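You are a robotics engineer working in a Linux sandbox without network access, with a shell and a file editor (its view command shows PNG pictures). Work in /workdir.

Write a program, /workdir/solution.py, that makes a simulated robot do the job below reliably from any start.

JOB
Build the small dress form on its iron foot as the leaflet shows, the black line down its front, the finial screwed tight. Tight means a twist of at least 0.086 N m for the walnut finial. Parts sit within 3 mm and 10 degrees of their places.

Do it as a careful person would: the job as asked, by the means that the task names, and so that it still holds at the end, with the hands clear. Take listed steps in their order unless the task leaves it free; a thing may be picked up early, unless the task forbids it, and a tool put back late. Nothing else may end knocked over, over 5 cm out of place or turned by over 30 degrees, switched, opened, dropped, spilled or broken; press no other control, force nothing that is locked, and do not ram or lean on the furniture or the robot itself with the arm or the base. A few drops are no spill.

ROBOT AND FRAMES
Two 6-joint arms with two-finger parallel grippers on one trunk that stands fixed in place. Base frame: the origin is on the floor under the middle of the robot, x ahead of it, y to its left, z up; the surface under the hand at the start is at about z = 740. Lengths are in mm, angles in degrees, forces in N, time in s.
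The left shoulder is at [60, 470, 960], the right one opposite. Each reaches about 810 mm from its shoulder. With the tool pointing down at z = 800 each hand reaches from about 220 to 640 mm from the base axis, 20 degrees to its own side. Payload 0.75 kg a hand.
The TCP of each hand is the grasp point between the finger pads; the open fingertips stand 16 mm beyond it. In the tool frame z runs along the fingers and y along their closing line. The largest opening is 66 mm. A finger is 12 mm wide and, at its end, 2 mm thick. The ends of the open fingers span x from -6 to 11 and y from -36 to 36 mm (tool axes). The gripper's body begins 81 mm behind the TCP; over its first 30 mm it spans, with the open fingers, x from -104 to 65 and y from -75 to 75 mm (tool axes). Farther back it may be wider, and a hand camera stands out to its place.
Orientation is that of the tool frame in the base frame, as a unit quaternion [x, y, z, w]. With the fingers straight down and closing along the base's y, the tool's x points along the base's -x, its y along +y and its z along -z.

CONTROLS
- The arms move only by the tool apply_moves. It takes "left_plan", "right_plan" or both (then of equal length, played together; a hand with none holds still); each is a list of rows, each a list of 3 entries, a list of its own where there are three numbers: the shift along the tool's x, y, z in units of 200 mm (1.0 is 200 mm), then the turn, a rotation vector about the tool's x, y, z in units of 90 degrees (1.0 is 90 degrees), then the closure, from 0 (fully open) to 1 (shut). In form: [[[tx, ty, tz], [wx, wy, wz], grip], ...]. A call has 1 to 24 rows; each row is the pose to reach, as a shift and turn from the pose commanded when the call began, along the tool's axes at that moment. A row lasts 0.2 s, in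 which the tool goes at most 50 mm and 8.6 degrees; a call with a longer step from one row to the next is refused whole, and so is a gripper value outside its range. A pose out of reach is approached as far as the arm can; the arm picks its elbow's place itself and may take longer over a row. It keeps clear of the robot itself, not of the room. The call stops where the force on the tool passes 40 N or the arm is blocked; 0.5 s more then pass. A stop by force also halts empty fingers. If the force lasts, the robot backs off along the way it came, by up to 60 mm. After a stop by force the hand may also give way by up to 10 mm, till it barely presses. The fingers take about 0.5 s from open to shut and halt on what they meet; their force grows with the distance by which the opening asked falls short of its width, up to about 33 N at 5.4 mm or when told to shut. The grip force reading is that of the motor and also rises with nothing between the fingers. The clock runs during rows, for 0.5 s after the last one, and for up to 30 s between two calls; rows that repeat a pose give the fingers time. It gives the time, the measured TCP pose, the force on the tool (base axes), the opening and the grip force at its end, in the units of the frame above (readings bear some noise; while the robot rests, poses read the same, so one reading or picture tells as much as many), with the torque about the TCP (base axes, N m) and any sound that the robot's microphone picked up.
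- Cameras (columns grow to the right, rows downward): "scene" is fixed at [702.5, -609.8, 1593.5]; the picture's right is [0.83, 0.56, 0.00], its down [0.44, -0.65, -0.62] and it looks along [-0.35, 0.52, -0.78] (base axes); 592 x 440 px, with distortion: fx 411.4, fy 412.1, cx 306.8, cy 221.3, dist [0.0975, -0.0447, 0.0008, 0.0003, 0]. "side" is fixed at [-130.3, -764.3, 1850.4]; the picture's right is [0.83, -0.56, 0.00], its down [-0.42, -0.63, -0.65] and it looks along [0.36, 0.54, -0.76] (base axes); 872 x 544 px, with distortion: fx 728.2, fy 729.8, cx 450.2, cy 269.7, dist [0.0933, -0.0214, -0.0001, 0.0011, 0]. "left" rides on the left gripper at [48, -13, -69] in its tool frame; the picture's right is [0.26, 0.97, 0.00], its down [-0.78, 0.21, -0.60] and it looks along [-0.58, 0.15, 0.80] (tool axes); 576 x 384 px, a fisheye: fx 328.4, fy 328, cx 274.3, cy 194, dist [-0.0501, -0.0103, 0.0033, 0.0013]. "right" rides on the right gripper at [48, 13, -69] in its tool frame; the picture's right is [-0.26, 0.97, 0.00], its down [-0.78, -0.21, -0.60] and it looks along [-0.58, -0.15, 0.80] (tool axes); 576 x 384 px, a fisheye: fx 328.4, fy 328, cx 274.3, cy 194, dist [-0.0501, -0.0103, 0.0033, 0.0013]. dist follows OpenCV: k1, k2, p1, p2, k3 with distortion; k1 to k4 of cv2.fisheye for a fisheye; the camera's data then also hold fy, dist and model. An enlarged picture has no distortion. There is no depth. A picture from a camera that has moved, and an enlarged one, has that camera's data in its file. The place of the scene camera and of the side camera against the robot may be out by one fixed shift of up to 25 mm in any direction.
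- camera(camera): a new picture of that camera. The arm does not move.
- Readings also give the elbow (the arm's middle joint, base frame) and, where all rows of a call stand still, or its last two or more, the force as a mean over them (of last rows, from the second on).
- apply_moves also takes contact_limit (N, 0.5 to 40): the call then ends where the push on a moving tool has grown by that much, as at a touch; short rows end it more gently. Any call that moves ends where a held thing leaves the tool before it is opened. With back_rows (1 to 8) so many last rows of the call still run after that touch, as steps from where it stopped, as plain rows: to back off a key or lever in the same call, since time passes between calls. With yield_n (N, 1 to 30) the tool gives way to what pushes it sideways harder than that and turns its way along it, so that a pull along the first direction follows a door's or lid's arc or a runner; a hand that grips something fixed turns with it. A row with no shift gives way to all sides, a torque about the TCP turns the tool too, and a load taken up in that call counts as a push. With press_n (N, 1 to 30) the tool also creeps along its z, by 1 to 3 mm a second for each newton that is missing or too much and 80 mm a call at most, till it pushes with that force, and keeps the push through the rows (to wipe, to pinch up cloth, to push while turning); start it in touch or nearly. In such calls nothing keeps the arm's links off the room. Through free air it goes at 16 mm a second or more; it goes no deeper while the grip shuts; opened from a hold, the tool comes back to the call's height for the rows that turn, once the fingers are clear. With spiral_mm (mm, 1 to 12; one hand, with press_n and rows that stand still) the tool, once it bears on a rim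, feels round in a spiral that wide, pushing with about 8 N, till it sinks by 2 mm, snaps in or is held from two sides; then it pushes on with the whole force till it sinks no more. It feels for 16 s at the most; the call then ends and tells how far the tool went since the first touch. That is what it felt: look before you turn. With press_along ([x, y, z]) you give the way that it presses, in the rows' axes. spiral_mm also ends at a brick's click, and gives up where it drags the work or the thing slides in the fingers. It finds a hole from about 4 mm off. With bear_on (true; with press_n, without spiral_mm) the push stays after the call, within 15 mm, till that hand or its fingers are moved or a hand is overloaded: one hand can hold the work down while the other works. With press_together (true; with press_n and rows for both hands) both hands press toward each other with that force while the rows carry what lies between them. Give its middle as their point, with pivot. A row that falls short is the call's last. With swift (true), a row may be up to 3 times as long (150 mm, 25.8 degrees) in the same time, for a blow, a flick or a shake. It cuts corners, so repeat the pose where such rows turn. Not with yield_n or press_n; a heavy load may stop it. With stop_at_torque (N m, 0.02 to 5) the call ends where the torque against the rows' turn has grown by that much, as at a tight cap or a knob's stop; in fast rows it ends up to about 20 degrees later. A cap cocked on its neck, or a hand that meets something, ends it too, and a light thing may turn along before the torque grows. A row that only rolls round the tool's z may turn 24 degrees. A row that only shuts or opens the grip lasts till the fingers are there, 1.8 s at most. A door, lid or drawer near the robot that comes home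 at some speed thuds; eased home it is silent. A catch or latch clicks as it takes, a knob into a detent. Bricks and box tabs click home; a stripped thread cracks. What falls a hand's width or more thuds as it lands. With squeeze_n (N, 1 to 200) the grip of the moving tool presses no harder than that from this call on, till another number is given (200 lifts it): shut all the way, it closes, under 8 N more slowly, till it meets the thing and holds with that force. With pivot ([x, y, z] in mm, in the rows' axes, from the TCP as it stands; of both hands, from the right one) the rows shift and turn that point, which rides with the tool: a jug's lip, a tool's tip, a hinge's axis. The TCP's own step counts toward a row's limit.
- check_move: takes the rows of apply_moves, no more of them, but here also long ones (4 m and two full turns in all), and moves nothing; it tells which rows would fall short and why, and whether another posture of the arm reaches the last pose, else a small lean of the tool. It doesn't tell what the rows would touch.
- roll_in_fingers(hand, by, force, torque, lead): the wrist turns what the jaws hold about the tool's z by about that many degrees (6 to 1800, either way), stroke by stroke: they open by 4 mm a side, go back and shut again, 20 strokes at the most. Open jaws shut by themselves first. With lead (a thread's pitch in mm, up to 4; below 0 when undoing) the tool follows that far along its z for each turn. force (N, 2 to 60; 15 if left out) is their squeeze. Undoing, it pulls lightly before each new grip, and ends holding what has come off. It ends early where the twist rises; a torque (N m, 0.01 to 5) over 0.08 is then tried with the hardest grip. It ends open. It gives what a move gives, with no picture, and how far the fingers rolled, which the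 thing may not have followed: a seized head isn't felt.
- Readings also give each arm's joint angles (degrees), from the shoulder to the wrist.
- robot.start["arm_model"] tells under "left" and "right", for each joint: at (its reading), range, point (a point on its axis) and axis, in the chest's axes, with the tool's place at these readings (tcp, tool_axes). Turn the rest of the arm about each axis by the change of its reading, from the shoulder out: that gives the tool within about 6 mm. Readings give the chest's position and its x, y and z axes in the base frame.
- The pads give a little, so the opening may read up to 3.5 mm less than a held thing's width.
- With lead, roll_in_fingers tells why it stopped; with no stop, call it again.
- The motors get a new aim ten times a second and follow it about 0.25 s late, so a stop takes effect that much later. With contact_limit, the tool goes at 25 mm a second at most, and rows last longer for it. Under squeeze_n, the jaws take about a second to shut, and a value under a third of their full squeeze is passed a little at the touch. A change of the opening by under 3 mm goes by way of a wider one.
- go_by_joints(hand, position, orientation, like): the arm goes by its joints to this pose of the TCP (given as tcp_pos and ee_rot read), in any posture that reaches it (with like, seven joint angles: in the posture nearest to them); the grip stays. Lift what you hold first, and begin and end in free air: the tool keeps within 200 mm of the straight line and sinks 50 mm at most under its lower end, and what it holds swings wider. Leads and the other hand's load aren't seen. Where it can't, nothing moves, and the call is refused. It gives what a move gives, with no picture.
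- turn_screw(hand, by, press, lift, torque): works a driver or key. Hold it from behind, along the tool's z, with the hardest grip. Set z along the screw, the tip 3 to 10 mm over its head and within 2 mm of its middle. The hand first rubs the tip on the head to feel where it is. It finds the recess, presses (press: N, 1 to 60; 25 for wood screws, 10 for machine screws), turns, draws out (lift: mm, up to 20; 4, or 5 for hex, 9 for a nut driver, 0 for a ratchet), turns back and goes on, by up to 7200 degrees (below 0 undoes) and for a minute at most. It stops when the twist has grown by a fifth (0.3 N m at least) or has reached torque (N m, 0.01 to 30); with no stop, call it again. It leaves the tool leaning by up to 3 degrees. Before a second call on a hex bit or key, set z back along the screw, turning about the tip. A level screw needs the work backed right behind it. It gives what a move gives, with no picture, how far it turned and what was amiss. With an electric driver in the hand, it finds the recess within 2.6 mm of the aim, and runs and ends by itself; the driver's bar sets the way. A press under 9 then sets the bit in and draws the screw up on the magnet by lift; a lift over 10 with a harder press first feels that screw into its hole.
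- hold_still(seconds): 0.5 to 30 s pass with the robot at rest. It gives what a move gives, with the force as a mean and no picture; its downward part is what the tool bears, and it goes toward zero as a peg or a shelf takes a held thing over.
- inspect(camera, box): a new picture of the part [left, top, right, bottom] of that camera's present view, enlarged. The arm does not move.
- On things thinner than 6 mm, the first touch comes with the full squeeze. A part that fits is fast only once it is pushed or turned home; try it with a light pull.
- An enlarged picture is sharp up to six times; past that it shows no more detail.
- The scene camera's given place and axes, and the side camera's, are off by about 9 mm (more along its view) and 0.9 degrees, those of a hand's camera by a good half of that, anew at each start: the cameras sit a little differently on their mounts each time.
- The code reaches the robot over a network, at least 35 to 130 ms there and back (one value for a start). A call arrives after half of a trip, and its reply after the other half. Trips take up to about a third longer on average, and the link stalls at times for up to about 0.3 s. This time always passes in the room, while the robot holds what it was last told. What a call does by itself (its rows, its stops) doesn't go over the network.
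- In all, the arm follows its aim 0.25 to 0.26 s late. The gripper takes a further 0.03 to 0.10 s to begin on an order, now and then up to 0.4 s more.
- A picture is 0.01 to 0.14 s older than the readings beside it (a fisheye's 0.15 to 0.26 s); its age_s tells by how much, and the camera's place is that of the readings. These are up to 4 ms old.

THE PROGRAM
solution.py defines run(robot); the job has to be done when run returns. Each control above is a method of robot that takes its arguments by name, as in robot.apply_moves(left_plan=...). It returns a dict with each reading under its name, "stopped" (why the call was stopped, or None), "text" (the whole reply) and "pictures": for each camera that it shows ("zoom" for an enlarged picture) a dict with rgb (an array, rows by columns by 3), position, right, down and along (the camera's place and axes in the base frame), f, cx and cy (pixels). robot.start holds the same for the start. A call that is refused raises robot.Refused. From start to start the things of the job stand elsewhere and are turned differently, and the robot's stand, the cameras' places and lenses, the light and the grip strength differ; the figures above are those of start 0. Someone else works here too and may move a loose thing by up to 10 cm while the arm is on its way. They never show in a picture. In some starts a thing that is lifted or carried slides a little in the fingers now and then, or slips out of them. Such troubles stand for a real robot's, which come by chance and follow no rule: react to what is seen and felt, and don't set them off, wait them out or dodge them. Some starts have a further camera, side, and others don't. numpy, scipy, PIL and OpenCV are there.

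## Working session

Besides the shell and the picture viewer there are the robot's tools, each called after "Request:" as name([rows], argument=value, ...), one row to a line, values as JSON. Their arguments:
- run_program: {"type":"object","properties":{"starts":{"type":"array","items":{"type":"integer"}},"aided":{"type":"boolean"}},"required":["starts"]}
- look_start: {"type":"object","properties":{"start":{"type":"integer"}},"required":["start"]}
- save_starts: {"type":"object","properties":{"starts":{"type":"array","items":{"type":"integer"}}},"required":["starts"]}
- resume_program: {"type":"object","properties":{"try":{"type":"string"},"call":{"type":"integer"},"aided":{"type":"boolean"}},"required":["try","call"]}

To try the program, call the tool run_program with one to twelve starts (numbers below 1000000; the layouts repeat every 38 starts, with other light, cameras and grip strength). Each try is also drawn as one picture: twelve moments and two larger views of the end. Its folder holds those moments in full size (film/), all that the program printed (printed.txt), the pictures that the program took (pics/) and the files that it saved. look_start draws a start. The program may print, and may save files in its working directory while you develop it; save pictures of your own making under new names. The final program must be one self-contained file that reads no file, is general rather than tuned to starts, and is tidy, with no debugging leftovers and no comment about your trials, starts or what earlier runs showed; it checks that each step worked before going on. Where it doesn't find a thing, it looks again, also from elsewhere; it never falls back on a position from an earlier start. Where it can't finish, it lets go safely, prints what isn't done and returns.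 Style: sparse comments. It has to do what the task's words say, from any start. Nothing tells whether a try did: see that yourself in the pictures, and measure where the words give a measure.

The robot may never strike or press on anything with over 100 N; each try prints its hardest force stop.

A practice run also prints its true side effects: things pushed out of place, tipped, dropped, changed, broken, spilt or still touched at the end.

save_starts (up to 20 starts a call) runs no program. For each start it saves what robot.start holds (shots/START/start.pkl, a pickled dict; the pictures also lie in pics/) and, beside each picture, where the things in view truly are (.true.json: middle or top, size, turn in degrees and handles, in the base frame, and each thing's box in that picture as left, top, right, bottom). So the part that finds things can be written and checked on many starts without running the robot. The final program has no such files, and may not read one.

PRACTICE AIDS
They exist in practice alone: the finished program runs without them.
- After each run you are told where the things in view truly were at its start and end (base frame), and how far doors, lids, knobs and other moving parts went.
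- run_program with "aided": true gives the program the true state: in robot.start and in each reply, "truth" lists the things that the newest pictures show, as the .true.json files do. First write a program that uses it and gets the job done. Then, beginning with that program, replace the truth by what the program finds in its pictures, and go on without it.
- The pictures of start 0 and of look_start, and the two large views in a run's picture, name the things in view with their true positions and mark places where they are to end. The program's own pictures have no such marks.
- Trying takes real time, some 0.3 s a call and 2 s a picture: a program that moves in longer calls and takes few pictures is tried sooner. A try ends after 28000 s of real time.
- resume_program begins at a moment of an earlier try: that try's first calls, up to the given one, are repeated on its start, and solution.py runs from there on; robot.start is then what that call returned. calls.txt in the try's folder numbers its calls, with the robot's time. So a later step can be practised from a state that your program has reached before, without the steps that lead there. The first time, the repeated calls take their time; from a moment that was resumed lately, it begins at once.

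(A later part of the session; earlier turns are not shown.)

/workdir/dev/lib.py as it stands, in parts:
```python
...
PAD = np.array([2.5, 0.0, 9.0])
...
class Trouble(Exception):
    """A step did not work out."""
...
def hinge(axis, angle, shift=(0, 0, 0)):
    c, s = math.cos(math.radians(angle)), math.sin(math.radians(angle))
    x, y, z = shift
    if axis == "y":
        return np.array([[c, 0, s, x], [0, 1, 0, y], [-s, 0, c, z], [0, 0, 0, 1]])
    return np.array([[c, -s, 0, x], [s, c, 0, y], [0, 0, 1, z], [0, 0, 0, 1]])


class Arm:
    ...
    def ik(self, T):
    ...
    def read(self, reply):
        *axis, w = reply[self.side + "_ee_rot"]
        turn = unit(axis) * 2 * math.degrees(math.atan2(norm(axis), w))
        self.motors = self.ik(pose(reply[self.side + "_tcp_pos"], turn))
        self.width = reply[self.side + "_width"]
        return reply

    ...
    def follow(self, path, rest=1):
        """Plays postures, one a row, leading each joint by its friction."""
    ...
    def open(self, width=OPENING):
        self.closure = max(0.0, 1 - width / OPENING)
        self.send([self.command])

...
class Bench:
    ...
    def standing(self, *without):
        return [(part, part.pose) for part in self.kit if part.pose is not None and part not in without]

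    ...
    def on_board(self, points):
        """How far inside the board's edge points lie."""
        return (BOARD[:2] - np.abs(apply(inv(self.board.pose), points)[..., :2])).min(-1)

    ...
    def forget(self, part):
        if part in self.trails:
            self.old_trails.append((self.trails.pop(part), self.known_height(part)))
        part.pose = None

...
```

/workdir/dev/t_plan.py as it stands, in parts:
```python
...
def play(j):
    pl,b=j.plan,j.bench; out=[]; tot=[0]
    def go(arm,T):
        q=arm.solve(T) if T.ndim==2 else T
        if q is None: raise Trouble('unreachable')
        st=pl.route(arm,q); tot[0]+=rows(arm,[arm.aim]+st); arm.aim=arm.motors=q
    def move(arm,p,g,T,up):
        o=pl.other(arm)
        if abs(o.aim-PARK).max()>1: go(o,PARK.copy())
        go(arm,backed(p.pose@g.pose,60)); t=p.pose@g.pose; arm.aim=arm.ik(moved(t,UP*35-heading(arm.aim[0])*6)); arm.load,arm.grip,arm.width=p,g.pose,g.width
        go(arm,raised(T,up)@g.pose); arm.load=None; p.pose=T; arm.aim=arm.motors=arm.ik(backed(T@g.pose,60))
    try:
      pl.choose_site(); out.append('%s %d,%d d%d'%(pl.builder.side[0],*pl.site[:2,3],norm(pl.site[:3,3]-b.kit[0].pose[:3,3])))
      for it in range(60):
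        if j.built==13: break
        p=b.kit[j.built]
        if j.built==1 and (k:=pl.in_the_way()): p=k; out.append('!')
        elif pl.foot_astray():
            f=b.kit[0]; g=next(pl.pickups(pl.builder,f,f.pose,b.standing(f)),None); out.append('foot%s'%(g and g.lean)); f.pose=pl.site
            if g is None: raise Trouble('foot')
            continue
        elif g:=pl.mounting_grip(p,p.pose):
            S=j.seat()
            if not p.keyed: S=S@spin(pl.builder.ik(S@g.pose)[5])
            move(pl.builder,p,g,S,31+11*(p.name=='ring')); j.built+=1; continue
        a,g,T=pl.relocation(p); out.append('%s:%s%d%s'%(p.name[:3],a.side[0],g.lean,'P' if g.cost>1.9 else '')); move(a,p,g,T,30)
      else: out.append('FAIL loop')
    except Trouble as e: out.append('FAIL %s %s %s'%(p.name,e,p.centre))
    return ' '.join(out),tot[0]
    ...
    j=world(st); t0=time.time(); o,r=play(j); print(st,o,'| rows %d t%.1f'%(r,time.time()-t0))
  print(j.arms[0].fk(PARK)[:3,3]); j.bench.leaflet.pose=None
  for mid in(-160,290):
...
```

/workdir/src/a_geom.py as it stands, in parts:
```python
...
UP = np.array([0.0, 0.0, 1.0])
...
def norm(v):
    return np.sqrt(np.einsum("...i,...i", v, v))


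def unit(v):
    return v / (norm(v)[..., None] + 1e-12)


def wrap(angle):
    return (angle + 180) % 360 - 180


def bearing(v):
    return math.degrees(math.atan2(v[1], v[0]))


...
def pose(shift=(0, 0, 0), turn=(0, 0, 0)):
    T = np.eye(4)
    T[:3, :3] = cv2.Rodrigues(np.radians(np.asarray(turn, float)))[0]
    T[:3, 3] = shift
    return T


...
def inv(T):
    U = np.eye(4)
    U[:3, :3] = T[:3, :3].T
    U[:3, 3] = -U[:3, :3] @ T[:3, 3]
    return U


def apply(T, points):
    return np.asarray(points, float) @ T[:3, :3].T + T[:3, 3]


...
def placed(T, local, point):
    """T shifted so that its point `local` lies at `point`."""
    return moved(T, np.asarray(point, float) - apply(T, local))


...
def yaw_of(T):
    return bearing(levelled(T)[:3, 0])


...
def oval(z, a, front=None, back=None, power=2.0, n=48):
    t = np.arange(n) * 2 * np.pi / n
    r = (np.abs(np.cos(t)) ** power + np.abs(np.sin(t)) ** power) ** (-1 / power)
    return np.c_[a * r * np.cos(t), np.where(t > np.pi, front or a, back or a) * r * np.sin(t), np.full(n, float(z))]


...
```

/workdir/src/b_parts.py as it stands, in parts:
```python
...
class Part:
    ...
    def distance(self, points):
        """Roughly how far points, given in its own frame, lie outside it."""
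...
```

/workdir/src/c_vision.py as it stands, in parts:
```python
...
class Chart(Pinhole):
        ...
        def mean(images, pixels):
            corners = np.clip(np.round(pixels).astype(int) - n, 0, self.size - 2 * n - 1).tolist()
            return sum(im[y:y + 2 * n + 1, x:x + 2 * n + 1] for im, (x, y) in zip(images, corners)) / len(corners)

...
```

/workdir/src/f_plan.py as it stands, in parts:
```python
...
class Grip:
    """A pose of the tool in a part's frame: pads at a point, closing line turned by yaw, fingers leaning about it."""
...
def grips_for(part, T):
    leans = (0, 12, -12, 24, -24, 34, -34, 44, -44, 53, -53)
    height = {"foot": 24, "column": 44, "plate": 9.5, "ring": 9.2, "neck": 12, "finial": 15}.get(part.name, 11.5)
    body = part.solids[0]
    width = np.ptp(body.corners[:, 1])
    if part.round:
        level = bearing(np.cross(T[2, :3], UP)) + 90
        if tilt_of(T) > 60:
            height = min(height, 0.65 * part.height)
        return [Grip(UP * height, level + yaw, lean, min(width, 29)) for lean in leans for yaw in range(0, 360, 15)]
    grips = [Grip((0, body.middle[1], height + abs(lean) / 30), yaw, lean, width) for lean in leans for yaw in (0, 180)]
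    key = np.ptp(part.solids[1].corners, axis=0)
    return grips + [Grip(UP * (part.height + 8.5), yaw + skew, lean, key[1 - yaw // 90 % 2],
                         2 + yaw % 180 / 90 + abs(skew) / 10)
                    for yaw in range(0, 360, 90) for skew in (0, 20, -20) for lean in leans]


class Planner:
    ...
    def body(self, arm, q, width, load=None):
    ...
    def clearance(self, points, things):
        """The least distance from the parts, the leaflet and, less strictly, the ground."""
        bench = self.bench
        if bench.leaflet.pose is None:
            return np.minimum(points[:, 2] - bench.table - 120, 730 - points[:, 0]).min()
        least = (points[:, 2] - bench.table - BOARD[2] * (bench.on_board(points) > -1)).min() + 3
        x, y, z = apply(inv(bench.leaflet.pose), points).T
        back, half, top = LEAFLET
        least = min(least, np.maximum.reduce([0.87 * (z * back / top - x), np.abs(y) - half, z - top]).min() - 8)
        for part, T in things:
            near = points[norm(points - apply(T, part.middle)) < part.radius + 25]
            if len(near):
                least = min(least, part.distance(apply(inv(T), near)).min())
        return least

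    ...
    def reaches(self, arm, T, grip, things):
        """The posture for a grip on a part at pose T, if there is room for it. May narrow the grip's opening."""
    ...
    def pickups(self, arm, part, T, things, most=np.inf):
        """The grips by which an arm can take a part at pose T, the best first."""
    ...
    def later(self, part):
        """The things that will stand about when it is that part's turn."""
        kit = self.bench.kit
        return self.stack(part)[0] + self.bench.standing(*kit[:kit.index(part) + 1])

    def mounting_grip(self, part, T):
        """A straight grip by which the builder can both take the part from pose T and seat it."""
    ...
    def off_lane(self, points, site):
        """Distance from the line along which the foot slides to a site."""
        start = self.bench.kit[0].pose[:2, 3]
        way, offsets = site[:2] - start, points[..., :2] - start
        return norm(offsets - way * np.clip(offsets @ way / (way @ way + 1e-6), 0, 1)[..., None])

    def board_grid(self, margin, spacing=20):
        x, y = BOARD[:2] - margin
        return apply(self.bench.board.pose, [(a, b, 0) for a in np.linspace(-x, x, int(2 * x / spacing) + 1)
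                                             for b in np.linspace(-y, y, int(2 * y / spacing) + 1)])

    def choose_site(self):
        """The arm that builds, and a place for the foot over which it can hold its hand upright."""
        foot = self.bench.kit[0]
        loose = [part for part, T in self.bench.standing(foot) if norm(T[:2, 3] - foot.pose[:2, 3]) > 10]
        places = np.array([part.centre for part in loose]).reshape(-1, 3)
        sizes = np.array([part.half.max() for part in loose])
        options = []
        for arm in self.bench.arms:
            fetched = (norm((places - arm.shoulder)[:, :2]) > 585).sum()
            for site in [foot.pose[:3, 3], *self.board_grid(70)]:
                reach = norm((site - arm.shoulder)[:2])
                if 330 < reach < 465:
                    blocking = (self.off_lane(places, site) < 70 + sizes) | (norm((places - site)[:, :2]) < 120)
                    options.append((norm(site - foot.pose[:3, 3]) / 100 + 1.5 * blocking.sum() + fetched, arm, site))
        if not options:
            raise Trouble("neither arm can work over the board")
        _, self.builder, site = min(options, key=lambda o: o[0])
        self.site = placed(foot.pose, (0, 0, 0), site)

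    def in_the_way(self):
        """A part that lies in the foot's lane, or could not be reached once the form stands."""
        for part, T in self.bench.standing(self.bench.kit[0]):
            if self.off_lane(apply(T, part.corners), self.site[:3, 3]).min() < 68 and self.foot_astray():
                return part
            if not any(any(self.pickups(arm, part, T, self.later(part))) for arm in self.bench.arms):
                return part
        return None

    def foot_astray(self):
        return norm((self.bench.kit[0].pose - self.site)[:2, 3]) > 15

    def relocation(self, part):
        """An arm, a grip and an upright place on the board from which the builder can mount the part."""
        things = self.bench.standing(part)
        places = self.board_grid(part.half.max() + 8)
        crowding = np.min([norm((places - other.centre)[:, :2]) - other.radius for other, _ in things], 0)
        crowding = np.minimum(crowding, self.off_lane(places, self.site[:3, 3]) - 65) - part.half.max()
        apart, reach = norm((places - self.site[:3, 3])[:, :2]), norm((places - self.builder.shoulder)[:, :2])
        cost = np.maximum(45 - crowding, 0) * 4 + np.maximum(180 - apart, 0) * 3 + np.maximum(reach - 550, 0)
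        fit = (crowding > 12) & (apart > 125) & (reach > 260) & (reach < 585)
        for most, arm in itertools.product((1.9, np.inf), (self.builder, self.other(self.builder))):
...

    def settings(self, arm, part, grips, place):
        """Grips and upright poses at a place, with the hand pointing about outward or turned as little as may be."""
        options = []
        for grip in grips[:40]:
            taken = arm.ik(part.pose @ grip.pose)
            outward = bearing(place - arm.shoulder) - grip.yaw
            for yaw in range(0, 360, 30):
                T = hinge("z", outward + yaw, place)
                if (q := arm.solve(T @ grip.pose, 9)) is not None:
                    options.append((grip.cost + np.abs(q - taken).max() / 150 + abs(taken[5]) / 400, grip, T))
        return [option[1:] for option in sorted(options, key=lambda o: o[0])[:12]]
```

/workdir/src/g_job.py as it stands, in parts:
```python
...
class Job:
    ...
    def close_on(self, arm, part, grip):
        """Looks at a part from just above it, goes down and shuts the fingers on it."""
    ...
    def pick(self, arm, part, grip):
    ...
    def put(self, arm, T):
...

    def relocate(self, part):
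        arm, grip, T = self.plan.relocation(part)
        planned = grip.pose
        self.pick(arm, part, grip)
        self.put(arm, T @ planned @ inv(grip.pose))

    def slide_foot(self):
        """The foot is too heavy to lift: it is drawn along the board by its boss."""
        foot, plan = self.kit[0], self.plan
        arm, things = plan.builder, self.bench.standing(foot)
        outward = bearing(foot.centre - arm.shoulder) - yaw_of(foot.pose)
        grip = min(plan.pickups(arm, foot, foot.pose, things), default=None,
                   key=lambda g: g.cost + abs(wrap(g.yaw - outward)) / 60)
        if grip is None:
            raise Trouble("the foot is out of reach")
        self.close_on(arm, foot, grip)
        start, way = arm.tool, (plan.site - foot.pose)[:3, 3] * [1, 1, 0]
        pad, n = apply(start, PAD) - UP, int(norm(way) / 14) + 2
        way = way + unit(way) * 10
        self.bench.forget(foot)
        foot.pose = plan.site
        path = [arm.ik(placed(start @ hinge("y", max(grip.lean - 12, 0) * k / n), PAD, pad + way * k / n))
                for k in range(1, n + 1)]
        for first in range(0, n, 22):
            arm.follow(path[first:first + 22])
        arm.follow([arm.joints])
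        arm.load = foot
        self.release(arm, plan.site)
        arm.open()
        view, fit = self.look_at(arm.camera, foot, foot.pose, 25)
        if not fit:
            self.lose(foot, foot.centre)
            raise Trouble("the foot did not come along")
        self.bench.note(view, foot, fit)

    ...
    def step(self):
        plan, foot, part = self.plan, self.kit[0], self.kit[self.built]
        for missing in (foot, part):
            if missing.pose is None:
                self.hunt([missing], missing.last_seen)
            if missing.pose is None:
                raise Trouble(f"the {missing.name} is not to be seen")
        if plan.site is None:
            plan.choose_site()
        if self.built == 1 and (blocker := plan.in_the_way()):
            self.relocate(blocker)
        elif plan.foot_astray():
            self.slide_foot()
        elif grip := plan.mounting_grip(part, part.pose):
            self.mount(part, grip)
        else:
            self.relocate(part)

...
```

```bash
cd /workdir; python3 - <<'E'
s=open('src/f_plan.py').read()
s=s.replace('''            near = points[norm(points - apply(T, part.middle)) < part.radius + 25]
            if len(near):
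                least = min(least, part.distance(apply(inv(T), near)).min())
''','''            near = points[norm(points - apply(T, part.middle)) < part.radius + 35]
            if len(near):
                stacked = T[2, 3] > bench.table + 25
                least = min(least, part.distance(apply(inv(T), near)).min() - 10 * stacked)
''')
s=s.replace('''        return [Grip(UP * height, level + yaw, lean, min(width, 29)) for lean in leans for yaw in range(0, 360, 15)]
''','''        return [Grip(UP * (height + abs(lean) / 20), level + yaw, lean, min(width, 29))
                for lean in leans for yaw in range(0, 360, 15)]
''')
a=s.index('    def choose_site(')
s=s[:a]+'''    def choose_site(self):
        """The arm that builds, a place for the foot over which it can hold its hand upright, and a dock nearby
        where the other arm can leave parts for it."""
        foot = self.bench.kit[0]
        loose = [part for part, T in self.bench.standing(foot) if across(T[:3, 3], foot.centre) > 10]
        places = np.array([part.centre for part in loose]).reshape(-1, 3)
        sizes = np.array([part.half.max() for part in loose])
        docks, options = self.board_grid(25), []
        for arm in self.bench.arms:
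            fetched = (across(places, arm.shoulder) > 590).sum()
            cost = (np.maximum(across(docks, self.other(arm).shoulder) - 580, 0) / 50
                    + np.maximum(across(docks, arm.shoulder) - 570, 0)
                    + (across(docks[:, None], places) < 50 + sizes).sum(1))
            for site in [foot.pose[:3, 3], *self.board_grid(72)]:
                if 330 < across(site, arm.shoulder) < 460:
                    docking = cost + np.maximum(175 - across(docks, site), 0) / 15
                    blocking = (self.off_lane(places, site) < 68 + sizes) | (across(places, site) < 125)
                    total = across(site, foot.centre) / 100 + 1.5 * blocking.sum() + fetched
                    options.append((total + docking.min() * (fetched > 0), arm, site, docks[docking.argmin()]))
        if not options:
            raise Trouble("neither arm can work over the board")
        _, self.builder, site, self.dock = min(options, key=lambda o: o[0])
        self.site = placed(foot.pose, (0, 0, 0), site)

    def foot_astray(self):
        return across(self.bench.kit[0].centre, self.site[:3, 3]) > 15

    def haul(self, grip):
        """Postures that draw the foot to its site, the hand righting itself on the way."""
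        foot = self.bench.kit[0]
        start, way = foot.pose @ grip.pose, (self.site - foot.pose)[:3, 3] * [1, 1, 0]
        way += unit(way) * 10
        return [self.builder.ik(placed(start @ hinge("y", max(grip.lean - 12, 0) * s), PAD,
                                       apply(start, PAD) + way * s - 2 * UP))
                for s in np.linspace(0, 1, int(norm(way) / 14) + 5)]

    def hauling_grip(self):
        foot = self.bench.kit[0]
        outward = bearing(foot.centre + self.site[:3, 3] - 2 * self.builder.shoulder) - yaw_of(foot.pose)
        for lean in range(12, 54, 3):
            grip = Grip(UP * 25, outward, lean, 27)
            if self.reaches(self.builder, foot.pose, grip, []) is not None:
                return grip
        raise Trouble("the foot is out of reach")

    def lane(self):
        """Points that the foot and the hand will sweep through."""
        foot, grip = self.bench.kit[0], self.hauling_grip()
        rims = [apply(foot.pose, oval(z, 64, n=24)) + (self.site - foot.pose)[:3, 3] * s
                for s in np.linspace(0.1, 1, 15) for z in (2, 20)]
        return np.concatenate(rims + [self.body(self.builder, q, grip.opening) for q in self.haul(grip)[::2]])

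    def in_the_way(self):
        """A part that lies in the foot's lane, or could not be reached once the form stands."""
        lane = self.lane() if self.foot_astray() else None
        for part, T in self.bench.standing(self.bench.kit[0]):
            if lane is not None and part.distance(apply(inv(T), lane)).min() < 6:
                return part
            if not any(any(self.pickups(arm, part, T, self.later(part))) for arm in self.bench.arms):
                return part
        return None

    def relocation(self, part, for_later):
        """An arm, a grip and an upright pose on the board from which the builder can mount the part, or None."""
        things = self.bench.standing(part)
        lane = self.lane() if self.foot_astray() else np.zeros((1, 3))
        others = np.concatenate([lane[lane[:, 2] < self.bench.table + 90], *(apply(T, p.corners) for p, T in things)])
        places = self.board_grid(22)
        space = np.min([across(places, other.centre) - other.half.mean() for other, _ in things], 0)
        space = np.minimum(space, self.off_lane(places, self.site[:3, 3]) - 64)
        if for_later:
            space = np.minimum(space, across(places, self.dock) - 50)
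        space -= part.half.mean()
        apart, reach = across(places, self.site[:3, 3]), across(places, self.builder.shoulder)
        cost = np.maximum(50 - space, 0) * 4 + np.maximum(180 - apart, 0) * 3 + np.maximum(reach - 550, 0)
        cost += np.maximum(40 - self.bench.on_board(places), 0) * 2
        usable = (space > 8) & (reach > 250) & (reach < 585)
        for most, arm in itertools.product((1.9, np.inf), (self.builder, self.other(self.builder))):
            grips = list(itertools.islice(self.pickups(arm, part, part.pose, things, most), 150))
            grips = grips[::1 + len(grips) // 45]
            within = usable & (across(places, arm.shoulder) < 760) & bool(grips)
            way = across(places, part.centre if arm is self.builder else arm.shoulder)
            for place in places[within][np.argsort((cost + way)[within])][:80]:
                for grip, T in self.settings(arm, part, grips, place):
                    if (part.distance(apply(inv(T), others)).min() > 9
                            and self.reaches(arm, T, grip, things) is not None and self.mounting_grip(part, T)):
                        return arm, grip, T
        return None

'''+s[s.index('    def settings('):].replace("grips[:40]","grips")
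open('src/f_plan.py','w').write(s)
s=open('src/a_geom.py').read()
s=s.replace('''def wrap(''','''def across(a, b):
    """Level distance."""
    return norm((a - b)[..., :2])


def wrap(''')
open('src/a_geom.py','w').write(s)
s=open('src/g_job.py').read()
a=s.index('    def relocate('); b=s.index("        arm.follow([arm.joints])\n")
s=s[:a]+'''    def relocate(self, part, for_later=False):
        """Brings a part to where the builder can take it, or else clears the dock for it."""
        plan = self.plan
        move = plan.relocation(part, for_later) or for_later and plan.relocation(part, False)
        loose = [p for p in self.kit[self.built:] if p is not part and p.pose is not None]
        wanted = part
        for other in sorted(loose, key=lambda p: across(p.centre, plan.dock)):
            if not move and across(other.centre, plan.dock) < 90 + other.half.max():
                part, move = other, plan.relocation(other, True)
        if not move:
            raise Trouble(f"no arm can bring the {wanted.name} within reach")
        self.carry(part, *move)

    def carry(self, part, arm, grip, T):
        planned = grip.pose
        self.pick(arm, part, grip)
        self.put(arm, T @ planned @ inv(grip.pose))

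    def slide_foot(self):
        """The foot is too heavy to lift: it is drawn along the board by its boss."""
        foot, plan, arm = self.kit[0], self.plan, self.plan.builder
        grip = plan.hauling_grip()
        self.close_on(arm, foot, grip)
        path = plan.haul(grip)
        self.bench.forget(foot)
        for first in range(0, len(path), 22):
            arm.follow(path[first:first + 22])
'''+s[b:]
s=s.replace("self.relocate(blocker)","self.relocate(blocker, for_later=True)")
open('src/g_job.py','w').write(s)
s=open('dev/t_plan.py').read()
a=s.index("        if j.built==1 and"); b=s.index("        elif g:=")
s=s[:a]+'''        if j.built==1 and (k:=pl.in_the_way()): p=k; out.append('!'); j.relocate(k,True); continue
        elif pl.foot_astray():
            out.append('foot%s'%pl.hauling_grip().lean); b.kit[0].pose=pl.site; continue
'''+s[b:]
a=s.index("        a,g,T=pl.relocation"); b=s.index("      else: out.append('FAIL loop')")
s=s[:a]+"        j.relocate(p)\n"+s[b:]
s=s.replace("    try:\n      pl.choose","    def carry(p,a,g,T): out.append('%s:%s%d%s'%(p.name[:3],a.side[0],g.lean,'P' if g.cost>1.9 else '')); move(a,p,g,T,30)\n    j.carry=carry\n    try:\n      pl.choose")
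s=s[:s.index("  print(j.arms[0].fk")]
open('dev/t_plan.py','w').write(s)
E
python3 dev/t_plan.py $(seq 0 19) | cut -c1-260
```

```text
0 r 410,-193 d173 ! sho:r0 foot15 col:r24 pla:l-24 hip:l-24 wai:l0 rib:r12 bus:r12 fin:r12 | rows 622 t2.1
1 r 434,-206 d94 foot12 pla:l0 hip:r12 wai:l0 bus:l12P rin:r12 | rows 627 t1.7
2 r 383,-151 d111 ! bel:r0 ! fin:r0 ! fin:r0 ! fin:r0 ! fin:r0 ! fin:r0 ! fin:r0 ! fin:r0 ! fin:r0 ! fin:r0 ! fin:r0 ! fin:r0 ! fin:r0 ! fin:r0 ! fin:r0 ! fin:r0 ! fin:r0 ! fin:r0 ! fin:r0 ! fin:r0 ! fin:r0 ! fin:r0 ! fin:r0 ! fin:r0 ! fin:r0 ! fin:r0 ! fin:r0
3 l 447,227 d150 ! pla:l0 ! bus:l0 foot12 hem:l34 bel:r-24 rib:r-24 sho:r-24 nec:r24 FAIL finial the left arm finds no free way [343.  145.  761.5] | rows 677 t1.9
4 l 436,234 d275 FAIL column the foot is out of reach [404.   95.  776.5] | rows 0 t0.0
5 r 431,-204 d215 ! hem:r0 ! nec:r0 ! nec:r0 ! nec:r0 ! nec:r0 ! nec:r0 ! nec:r0 ! nec:r0 ! nec:r0 ! nec:r0 ! nec:r0 ! nec:r0 ! nec:r0 ! nec:r0 ! nec:r0 ! nec:r0 ! nec:r0 ! nec:r0 ! nec:r0 ! nec:r0 ! nec:r0 ! nec:r0 ! nec:r0 ! nec:r0 ! nec:r0 ! nec:r0 ! nec:r0
6 r 389,-252 d161 ! bel:r0 foot12 pla:l34 hip:l0 wai:l0 bus:r24P rin:r-12 | rows 585 t2.0
7 l 415,179 d145 ! fin:l0 foot12 pla:l24 hem:r0 bel:r12 rib:r0 sho:r0 nec:r0 rin:r0 | rows 776 t2.3
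8 r 422,-193 d144 ! hem:r0 foot12 col:l44 pla:l0 hip:l24 bel:r0 wai:l0 bus:r-34 rin:r12 | rows 724 t2.0
9 l 410,173 d173 ! bus:l0 ! rin:l0 ! fin:l0 foot21 pla:l12 hem:r0 bel:r0 rib:r0 sho:l24 nec:r53 | rows 703 t2.5
10 l 451,464 d209 ! nec:l0 ! FAIL column no arm can bring the column within reach [655.5 428.  753.5] | rows 19 t0.3
11 r 447,-274 d245 ! sho:r0 foot18 col:l12 pla:l24 hip:l-24 wai:l-24 rib:r0P bus:l24 nec:r34 | rows 722 t2.5
12 r 383,-150 d190 ! hem:r0 ! nec:r0 foot24 col:l0 pla:l0 hip:l0 bel:r0 wai:l0 rib:r24 bus:l0 sho:r0 fin:r-44 | rows 856 t2.5
13 r 431,-202 d129 ! hem:r0 ! sho:r0 foot12 col:r34 pla:l12 hip:l12 bel:r24P wai:l34 bus:r24 | rows 635 t2.3
14 l 433,232 d207 ! pla:l0 foot18 hem:r-12 bel:r12 rib:l24 sho:r12 nec:r12 | rows 629 t1.7
15 l 369,143 d195 ! hip:l0 foot24 pla:l12P hem:r0 bel:r0 rib:r0 sho:r0 nec:r0 rin:r0 | rows 777 t3.3
16 r 433,-216 d254 FAIL column the foot is out of reach [605.  223.  776.5] | rows 0 t0.0
17 l 430,210 d230 ! hip:l0 foot33 col:l12 pla:l0 hem:r0 bel:r12 wai:l0 rib:r0 sho:r12 nec:r0 | rows 678 t2.3
18 l 430,209 d229 ! col:l0 ! pla:l0 foot33 hem:r0 bel:r24P wai:l-44 rib:r0 sho:r12 nec:r0 rin:l12 | rows 737 t2.3
19 r 383,-162 d202 ! fin:r12 ! FAIL ring no arm can bring the ring within reach [615.  43. 754.] | rows 26 t0.7
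```

```bash
cd /workdir; ls; wc -l src/*.py dev/*.py; cat src/a_geom.py src/b_parts.py
```

```text
dev
pics
runs
shots
solution.py
src
start0
   172 src/a_geom.py
   114 src/b_parts.py
   250 src/c_vision.py
   144 src/d_arm.py
   259 src/e_bench.py
   294 src/f_plan.py
   317 src/g_job.py
   248 dev/a_geom.py
    90 dev/base0.py
     5 dev/build.py
    25 dev/common.py
    32 dev/e1.py
    25 dev/e2.py
    52 dev/e3.py
    28 dev/kin.py
  1550 dev/lib.py
    15 dev/mont.py
   127 dev/shapefit.py
    49 dev/t_plan.py
    22 dev/t_scan.py
  3818 total
"""Builds the dress form: one arm stacks the parts, the other fetches for it and watches each joint."""
import itertools
import math

import cv2
import numpy as np
from scipy.spatial import ConvexHull

cv2.setNumThreads(1)

UP = np.array([0.0, 0.0, 1.0])


# ---------------------------------------------------------------- poses (mm, degrees)

def norm(v):
    return np.sqrt(np.einsum("...i,...i", v, v))


def unit(v):
    return v / (norm(v)[..., None] + 1e-12)


def across(a, b):
    """Level distance."""
    return norm((a - b)[..., :2])


def wrap(angle):
    return (angle + 180) % 360 - 180


def bearing(v):
    return math.degrees(math.atan2(v[1], v[0]))


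def heading(angle):
    return np.array([math.cos(math.radians(angle)), math.sin(math.radians(angle)), 0.0])


def between(a, b):
    return math.degrees(math.acos(np.clip(unit(a) @ unit(b), -1, 1)))


def pose(shift=(0, 0, 0), turn=(0, 0, 0)):
    T = np.eye(4)
    T[:3, :3] = cv2.Rodrigues(np.radians(np.asarray(turn, float)))[0]
    T[:3, 3] = shift
    return T


def spin(angle):
    return pose(turn=(0, 0, angle))


def turn_of(T):
    R = T[:3, :3]
    s = np.array([R[2, 1] - R[1, 2], R[0, 2] - R[2, 0], R[1, 0] - R[0, 1]]) / 2
    c = (np.trace(R) - 1) / 2
    if c < -0.99:
        return np.degrees(cv2.Rodrigues(np.ascontiguousarray(R))[0].ravel())
    return unit(s) * math.degrees(math.atan2(norm(s), c))


def inv(T):
    U = np.eye(4)
    U[:3, :3] = T[:3, :3].T
    U[:3, 3] = -U[:3, :3] @ T[:3, 3]
    return U


def apply(T, points):
    return np.asarray(points, float) @ T[:3, :3].T + T[:3, 3]


def moved(T, shift, turn=(0, 0, 0)):
    """T shifted, and turned about its own origin, both in the outer axes."""
    U = pose(turn=turn) @ T
    U[:3, 3] = T[:3, 3] + shift
    return U


def raised(T, dz):
    return moved(T, UP * dz)


def placed(T, local, point):
    """T shifted so that its point `local` lies at `point`."""
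    return moved(T, np.asarray(point, float) - apply(T, local))


def gap(A, B):
    """Shift and turn that take pose A to pose B, in the outer axes."""
    return B[:3, 3] - A[:3, 3], turn_of(B[:3, :3] @ A[:3, :3].T)


def tilt_of(T):
    return between(T[:3, 2], UP)


def levelled(T, axis=UP):
    """T with the least turn that lays its z along the axis."""
    return moved(T, 0, unit(np.cross(T[:3, 2], axis)) * between(T[:3, 2], axis))


def yaw_of(T):
    return bearing(levelled(T)[:3, 0])


# ---------------------------------------------------------------- shapes

class Solid:
    """A body lofted through rings of points, or, from a single ring, a flat mark."""

    def __init__(self, rings, paint=None, crease=28):
        rings = np.asarray(rings, float)
        self.paint = paint
        m, n = rings.shape[:2]
        self.points = rings.reshape(-1, 3)
        at = np.arange(m * n).reshape(m, n)
        nxt = np.roll(rings, -1, 1)
        caps = np.repeat(unit(np.cross(rings, nxt).sum(1))[:, None], n, 1)
        walls = unit(np.cross(nxt[1:] - rings[:-1], rings[1:] - nxt[:-1]))
        first = -caps[:1] if m > 1 else caps
        self.ends = np.stack([np.r_[at, at[:-1]], np.r_[np.roll(at, -1, 1), at[1:]]], -1).reshape(-1, 2)
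        self.normals = np.stack([np.r_[first, walls, walls].reshape(-1, 3),
                                 np.r_[walls, caps[-1:], np.roll(walls, 1, 1)].reshape(-1, 3)])
        self.sharp = (self.normals[0] * self.normals[1]).sum(1) < math.cos(math.radians(crease))
        self.flat = m == 1
        self._planes = None
        self.corners = rings[:, ::max(1, n // 24)].reshape(-1, 3)
        self.middle = (self.corners.min(0) + self.corners.max(0)) / 2
        self.radius = norm(self.corners - self.middle).max()
        some = np.linspace(0, len(self.corners) - 1, min(len(self.corners), 17)).astype(int)
        self.probes = self.middle + 0.6 * (self.corners[some] - self.middle)

    def edges_from(self, eye):
        facing = (self.normals * unit(eye - self.points[self.ends[:, 0]])).sum(2)
        if self.flat:
            return self.ends[facing[0] > 0.2]
        front = facing > 0
        return self.ends[(front[0] != front[1]) | (self.sharp & front[0])]

    def hides(self, eye, points, grow):
        rays, middle = points - eye, self.middle - eye
        near = middle @ middle - (unit(rays) @ middle) ** 2 < (self.radius + grow) ** 2
        if self.flat or not near.any():
            return near & False
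        if self._planes is None:
            self._planes = np.unique(ConvexHull(self.corners).equations.round(3), axis=0).astype(np.float32)
        normal, offset = self._planes[:, :3], self._planes[:, 3] - np.float32(grow)
        rate = rays[near].astype(np.float32) @ normal.T + np.float32(1e-9)
        t = -(normal @ eye.astype(np.float32) + offset) / rate
        near[near] = np.where(rate < 0, t, 0).max(1, initial=0) < np.where(rate > 0, t, 1).min(1, initial=1)
        return near


def oval(z, a, front=None, back=None, power=2.0, n=48):
    t = np.arange(n) * 2 * np.pi / n
    r = (np.abs(np.cos(t)) ** power + np.abs(np.sin(t)) ** power) ** (-1 / power)
    return np.c_[a * r * np.cos(t), np.where(t > np.pi, front or a, back or a) * r * np.sin(t), np.full(n, float(z))]


def rectangle(z, x0, x1, y0, y1):
    return np.array([[x0, y0, z], [x1, y0, z], [x1, y1, z], [x0, y1, z]], float)


def trapezoid(z, back, front, depth, inset=0.0):
    slope = (back - front) / depth / 2
    side = inset * math.hypot(1, slope)
    b, f, d = back / 2 - side - slope * inset, front / 2 - side + slope * inset, depth / 2 - inset
    return np.array([[-f, -d, z], [f, -d, z], [b, d, z], [-b, d, z]])


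# ---------------------------------------------------------------- the kit

BIG_KEY, SMALL_KEY, PEG = (32, 22, 14), (15, 8, 11), 9
BOARD, LEAFLET = np.array([165.0, 390.0, 9.0]), np.array([148.0, 210.0, 265.0])

# The torso every 6 mm, its shoulders every 3 mm: half width, depth to the front, depth to the back, bust.
TORSO_LEVELS = np.r_[0:144:6, 144:169:3]
TORSO = np.array([
    [42.0, 42.9, 43.5, 43.9, 44.0, 43.6, 42.6, 41.4, 40.0, 38.2, 35.8, 33.5, 31.5, 30.1, 29.5, 30.0, 31.0,
     32.2, 33.4, 34.8, 36.0, 36.9, 37.6, 38.3, 39.6, 41.3, 43.3, 44.8, 44.6, 42.9, 39.2, 31.3, 19.0],
    [25.0, 25.4, 25.7, 25.9, 26.0, 26.0, 25.8, 25.5, 25.1, 24.5, 23.6, 22.7, 22.1, 21.8, 21.9, 22.4, 23.1,
     24.4, 25.8, 27.3, 28.6, 29.7, 29.9, 28.7, 27.0, 25.3, 23.5, 21.6, 20.0, 18.5, 17.1, 15.5, 14.1],
    [28.0, 28.9, 29.5, 29.9, 30.0, 29.7, 29.0, 28.1, 27.1, 25.7, 24.2, 22.7, 21.6, 20.7, 20.3, 20.3, 20.6,
     21.0, 21.6, 22.2, 22.6, 22.9, 23.2, 23.1, 23.6, 23.3, 22.8, 22.2, 21.5, 20.5, 19.1, 17.2, 15.0],
    [0] * 18 + [0.3, 0.65, 1.25, 2.15, 2.55, 1.65] + [0] * 9]).T


class Part:
    """Origin: the middle of the underside. The front is -y. `height` is where the next part sits."""

    def __init__(self, name, height, solids, is_round=False, keyed=True):
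        self.name, self.height, self.solids, self.round, self.keyed = name, height, solids, is_round, keyed
        self.corners = np.concatenate([solid.corners for solid in solids])
        self.half = np.abs(solids[0].points[:, :2]).max(0)
        self.top = self.corners[:, 2].max()
        self.middle = UP * height / 2
        self.radius = norm(self.corners - self.middle).max()
        self.pose = self.last_seen = None

    @property
    def centre(self):
        return apply(self.pose, self.middle)

    def attitudes(self, tumbled=False):
        """The ways it may rest, each with its middle over the origin."""
        if self.round:
            tips = [0] if self.name == "foot" or self.name == "ring" and not tumbled else [0, 92]
        else:
            tips = [0, 90, -90, 180, 155, -155] if tumbled else [0]
        poses = [spin(yaw) @ pose(turn=(tip, 0, 0)) for tip in tips
                 for yaw in (range(0, 360, 15 if self.radius > 20 else 45) if tip or self.keyed else [0])]
        return [placed(T, self.middle, UP * -apply(T, self.corners - self.middle)[:, 2].min()) for T in poses]

    def distance(self, points):
        """Roughly how far points, given in its own frame, lie outside it."""
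        nearest = np.inf
        for solid in self.solids:
            if not solid.flat:
                half, p = np.ptp(solid.corners, axis=0) / 2, np.abs(points - solid.middle) + 1e-6
                k = norm(p[:, :2] / half[:2])
                aside = k * (k - 1) / norm(p[:, :2] / half[:2] ** 2) - 1
                nearest = np.minimum(nearest, np.maximum(aside, p[:, 2] - half[2]))
        return nearest


def peg(z, key, paint):
    return Solid([trapezoid(z, *key), trapezoid(z + PEG - 1.95, *key), trapezoid(z + PEG, *key, 1.75)], paint)


def socket(key):
    return Solid([trapezoid(0, *key, -0.3)[::-1]])


def turned(heights, radii, paint, crease=28, n=48):
    return Solid([oval(z, r, n=n) for z, r in zip(heights, radii)], paint, crease)


def section(name, k, paint, key):
    rings = []
    for z, (a, front, back, bust) in zip(TORSO_LEVELS - 24 * k, TORSO):
        if 0 <= z <= 24:
            ring = oval(z, a, front, back, 2.33, 72)
            aside = np.degrees(np.arctan2(ring[:, 0], -ring[:, 1]))
            swell = bust * sum(np.exp(-((aside - lobe) / 36.6) ** 2) for lobe in (-27, 27))
            rings.append(ring + unit(ring * [1, 1, 0]) * swell[:, None])
    seam = np.array(rings)[:, 54]
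    line = Solid([np.r_[seam + [0.93, -0.1, 0], seam[::-1] - [0.93, 0.1, 0]]])
    rim = [Solid(rings[-1:])] if key == SMALL_KEY else []
    return Part(name, 24, [Solid(rings, "linen", 40), peg(24, key, paint), socket(BIG_KEY), line] + rim)


def make_kit():
    """The parts in the leaflet's order."""
    dome = turned([0, 7.3, 9.1, 12.4, 14.5, 15.5, 16.3], [60, 60, 57, 48, 36, 24, 14], "iron", 70, 72)
    dot = Solid([oval(14.3, 4, n=24) - [0, 40, 0]], "white")
    plate = Solid([oval(0, 41.6, 24.0, 27.1, 2.33, 72), oval(13, 42, 25, 28, 2.33, 72)], "walnut")
    column = turned(np.linspace(0, 55, 7), [13.4, 13.3, 12.9, 12.4, 12.7, 13.2, 13.5], "walnut")
    neck = turned(np.linspace(0, 20, 4), [13.55, 12.8, 12.45, 12.6], "linen")
    stud = turned([20, 38.4, 40], [2.95, 2.95, 2], "brass", 45, 24)
    finial = turned([3.1, 6.2, 17.5, 20.5, 23, 25], [9.2, 12.7, 12.7, 10.3, 7.3, 2.2], "walnut", 60)
    bore = Solid([oval(0, 3.5, n=24)[::-1]])
    torso = zip(["hem", "hip", "belly", "waist", "rib", "bust", "shoulder"],
                ["red", "orange", "yellow", "green", "teal", "blue", "purple"])
    return [Part("foot", 20, [dome, peg(20, SMALL_KEY, "brass"), turned([16.3, 20], [13.55] * 2, None), dot], True),
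            Part("column", 55, [column, peg(55, SMALL_KEY, "linen"), socket(SMALL_KEY)], True),
            Part("plate", 13, [plate, peg(13, BIG_KEY, "linen"), socket(SMALL_KEY)]),
            *[section(name, k, paint, BIG_KEY if k < 6 else SMALL_KEY) for k, (name, paint) in enumerate(torso)],
            Part("neck", 20, [neck, stud, socket(SMALL_KEY)], True, False),
            Part("ring", 10, [turned([0, 10], [14.5] * 2, "silver"), Solid([oval(10, 3.5, n=24)]), bore], True, False),
            Part("finial", 25, [finial, turned([0, 3.1], [8.9] * 2, None), bore], True, False)]


def make_board():
    """Origin: the middle of its top."""
    x, y, _ = BOARD
    return Part("board", 0, [Solid([rectangle(0, -x, x, -y, y)])])


def make_leaflet():
    """The sheet on its stand. Origin: the middle of its lower edge; it leans back along +x."""
    back, half, top = LEAFLET
    return Part("leaflet", top, [Solid([rectangle(8, 0, 2, -half, half), rectangle(top, back, back + 2, -half, half)])])
```

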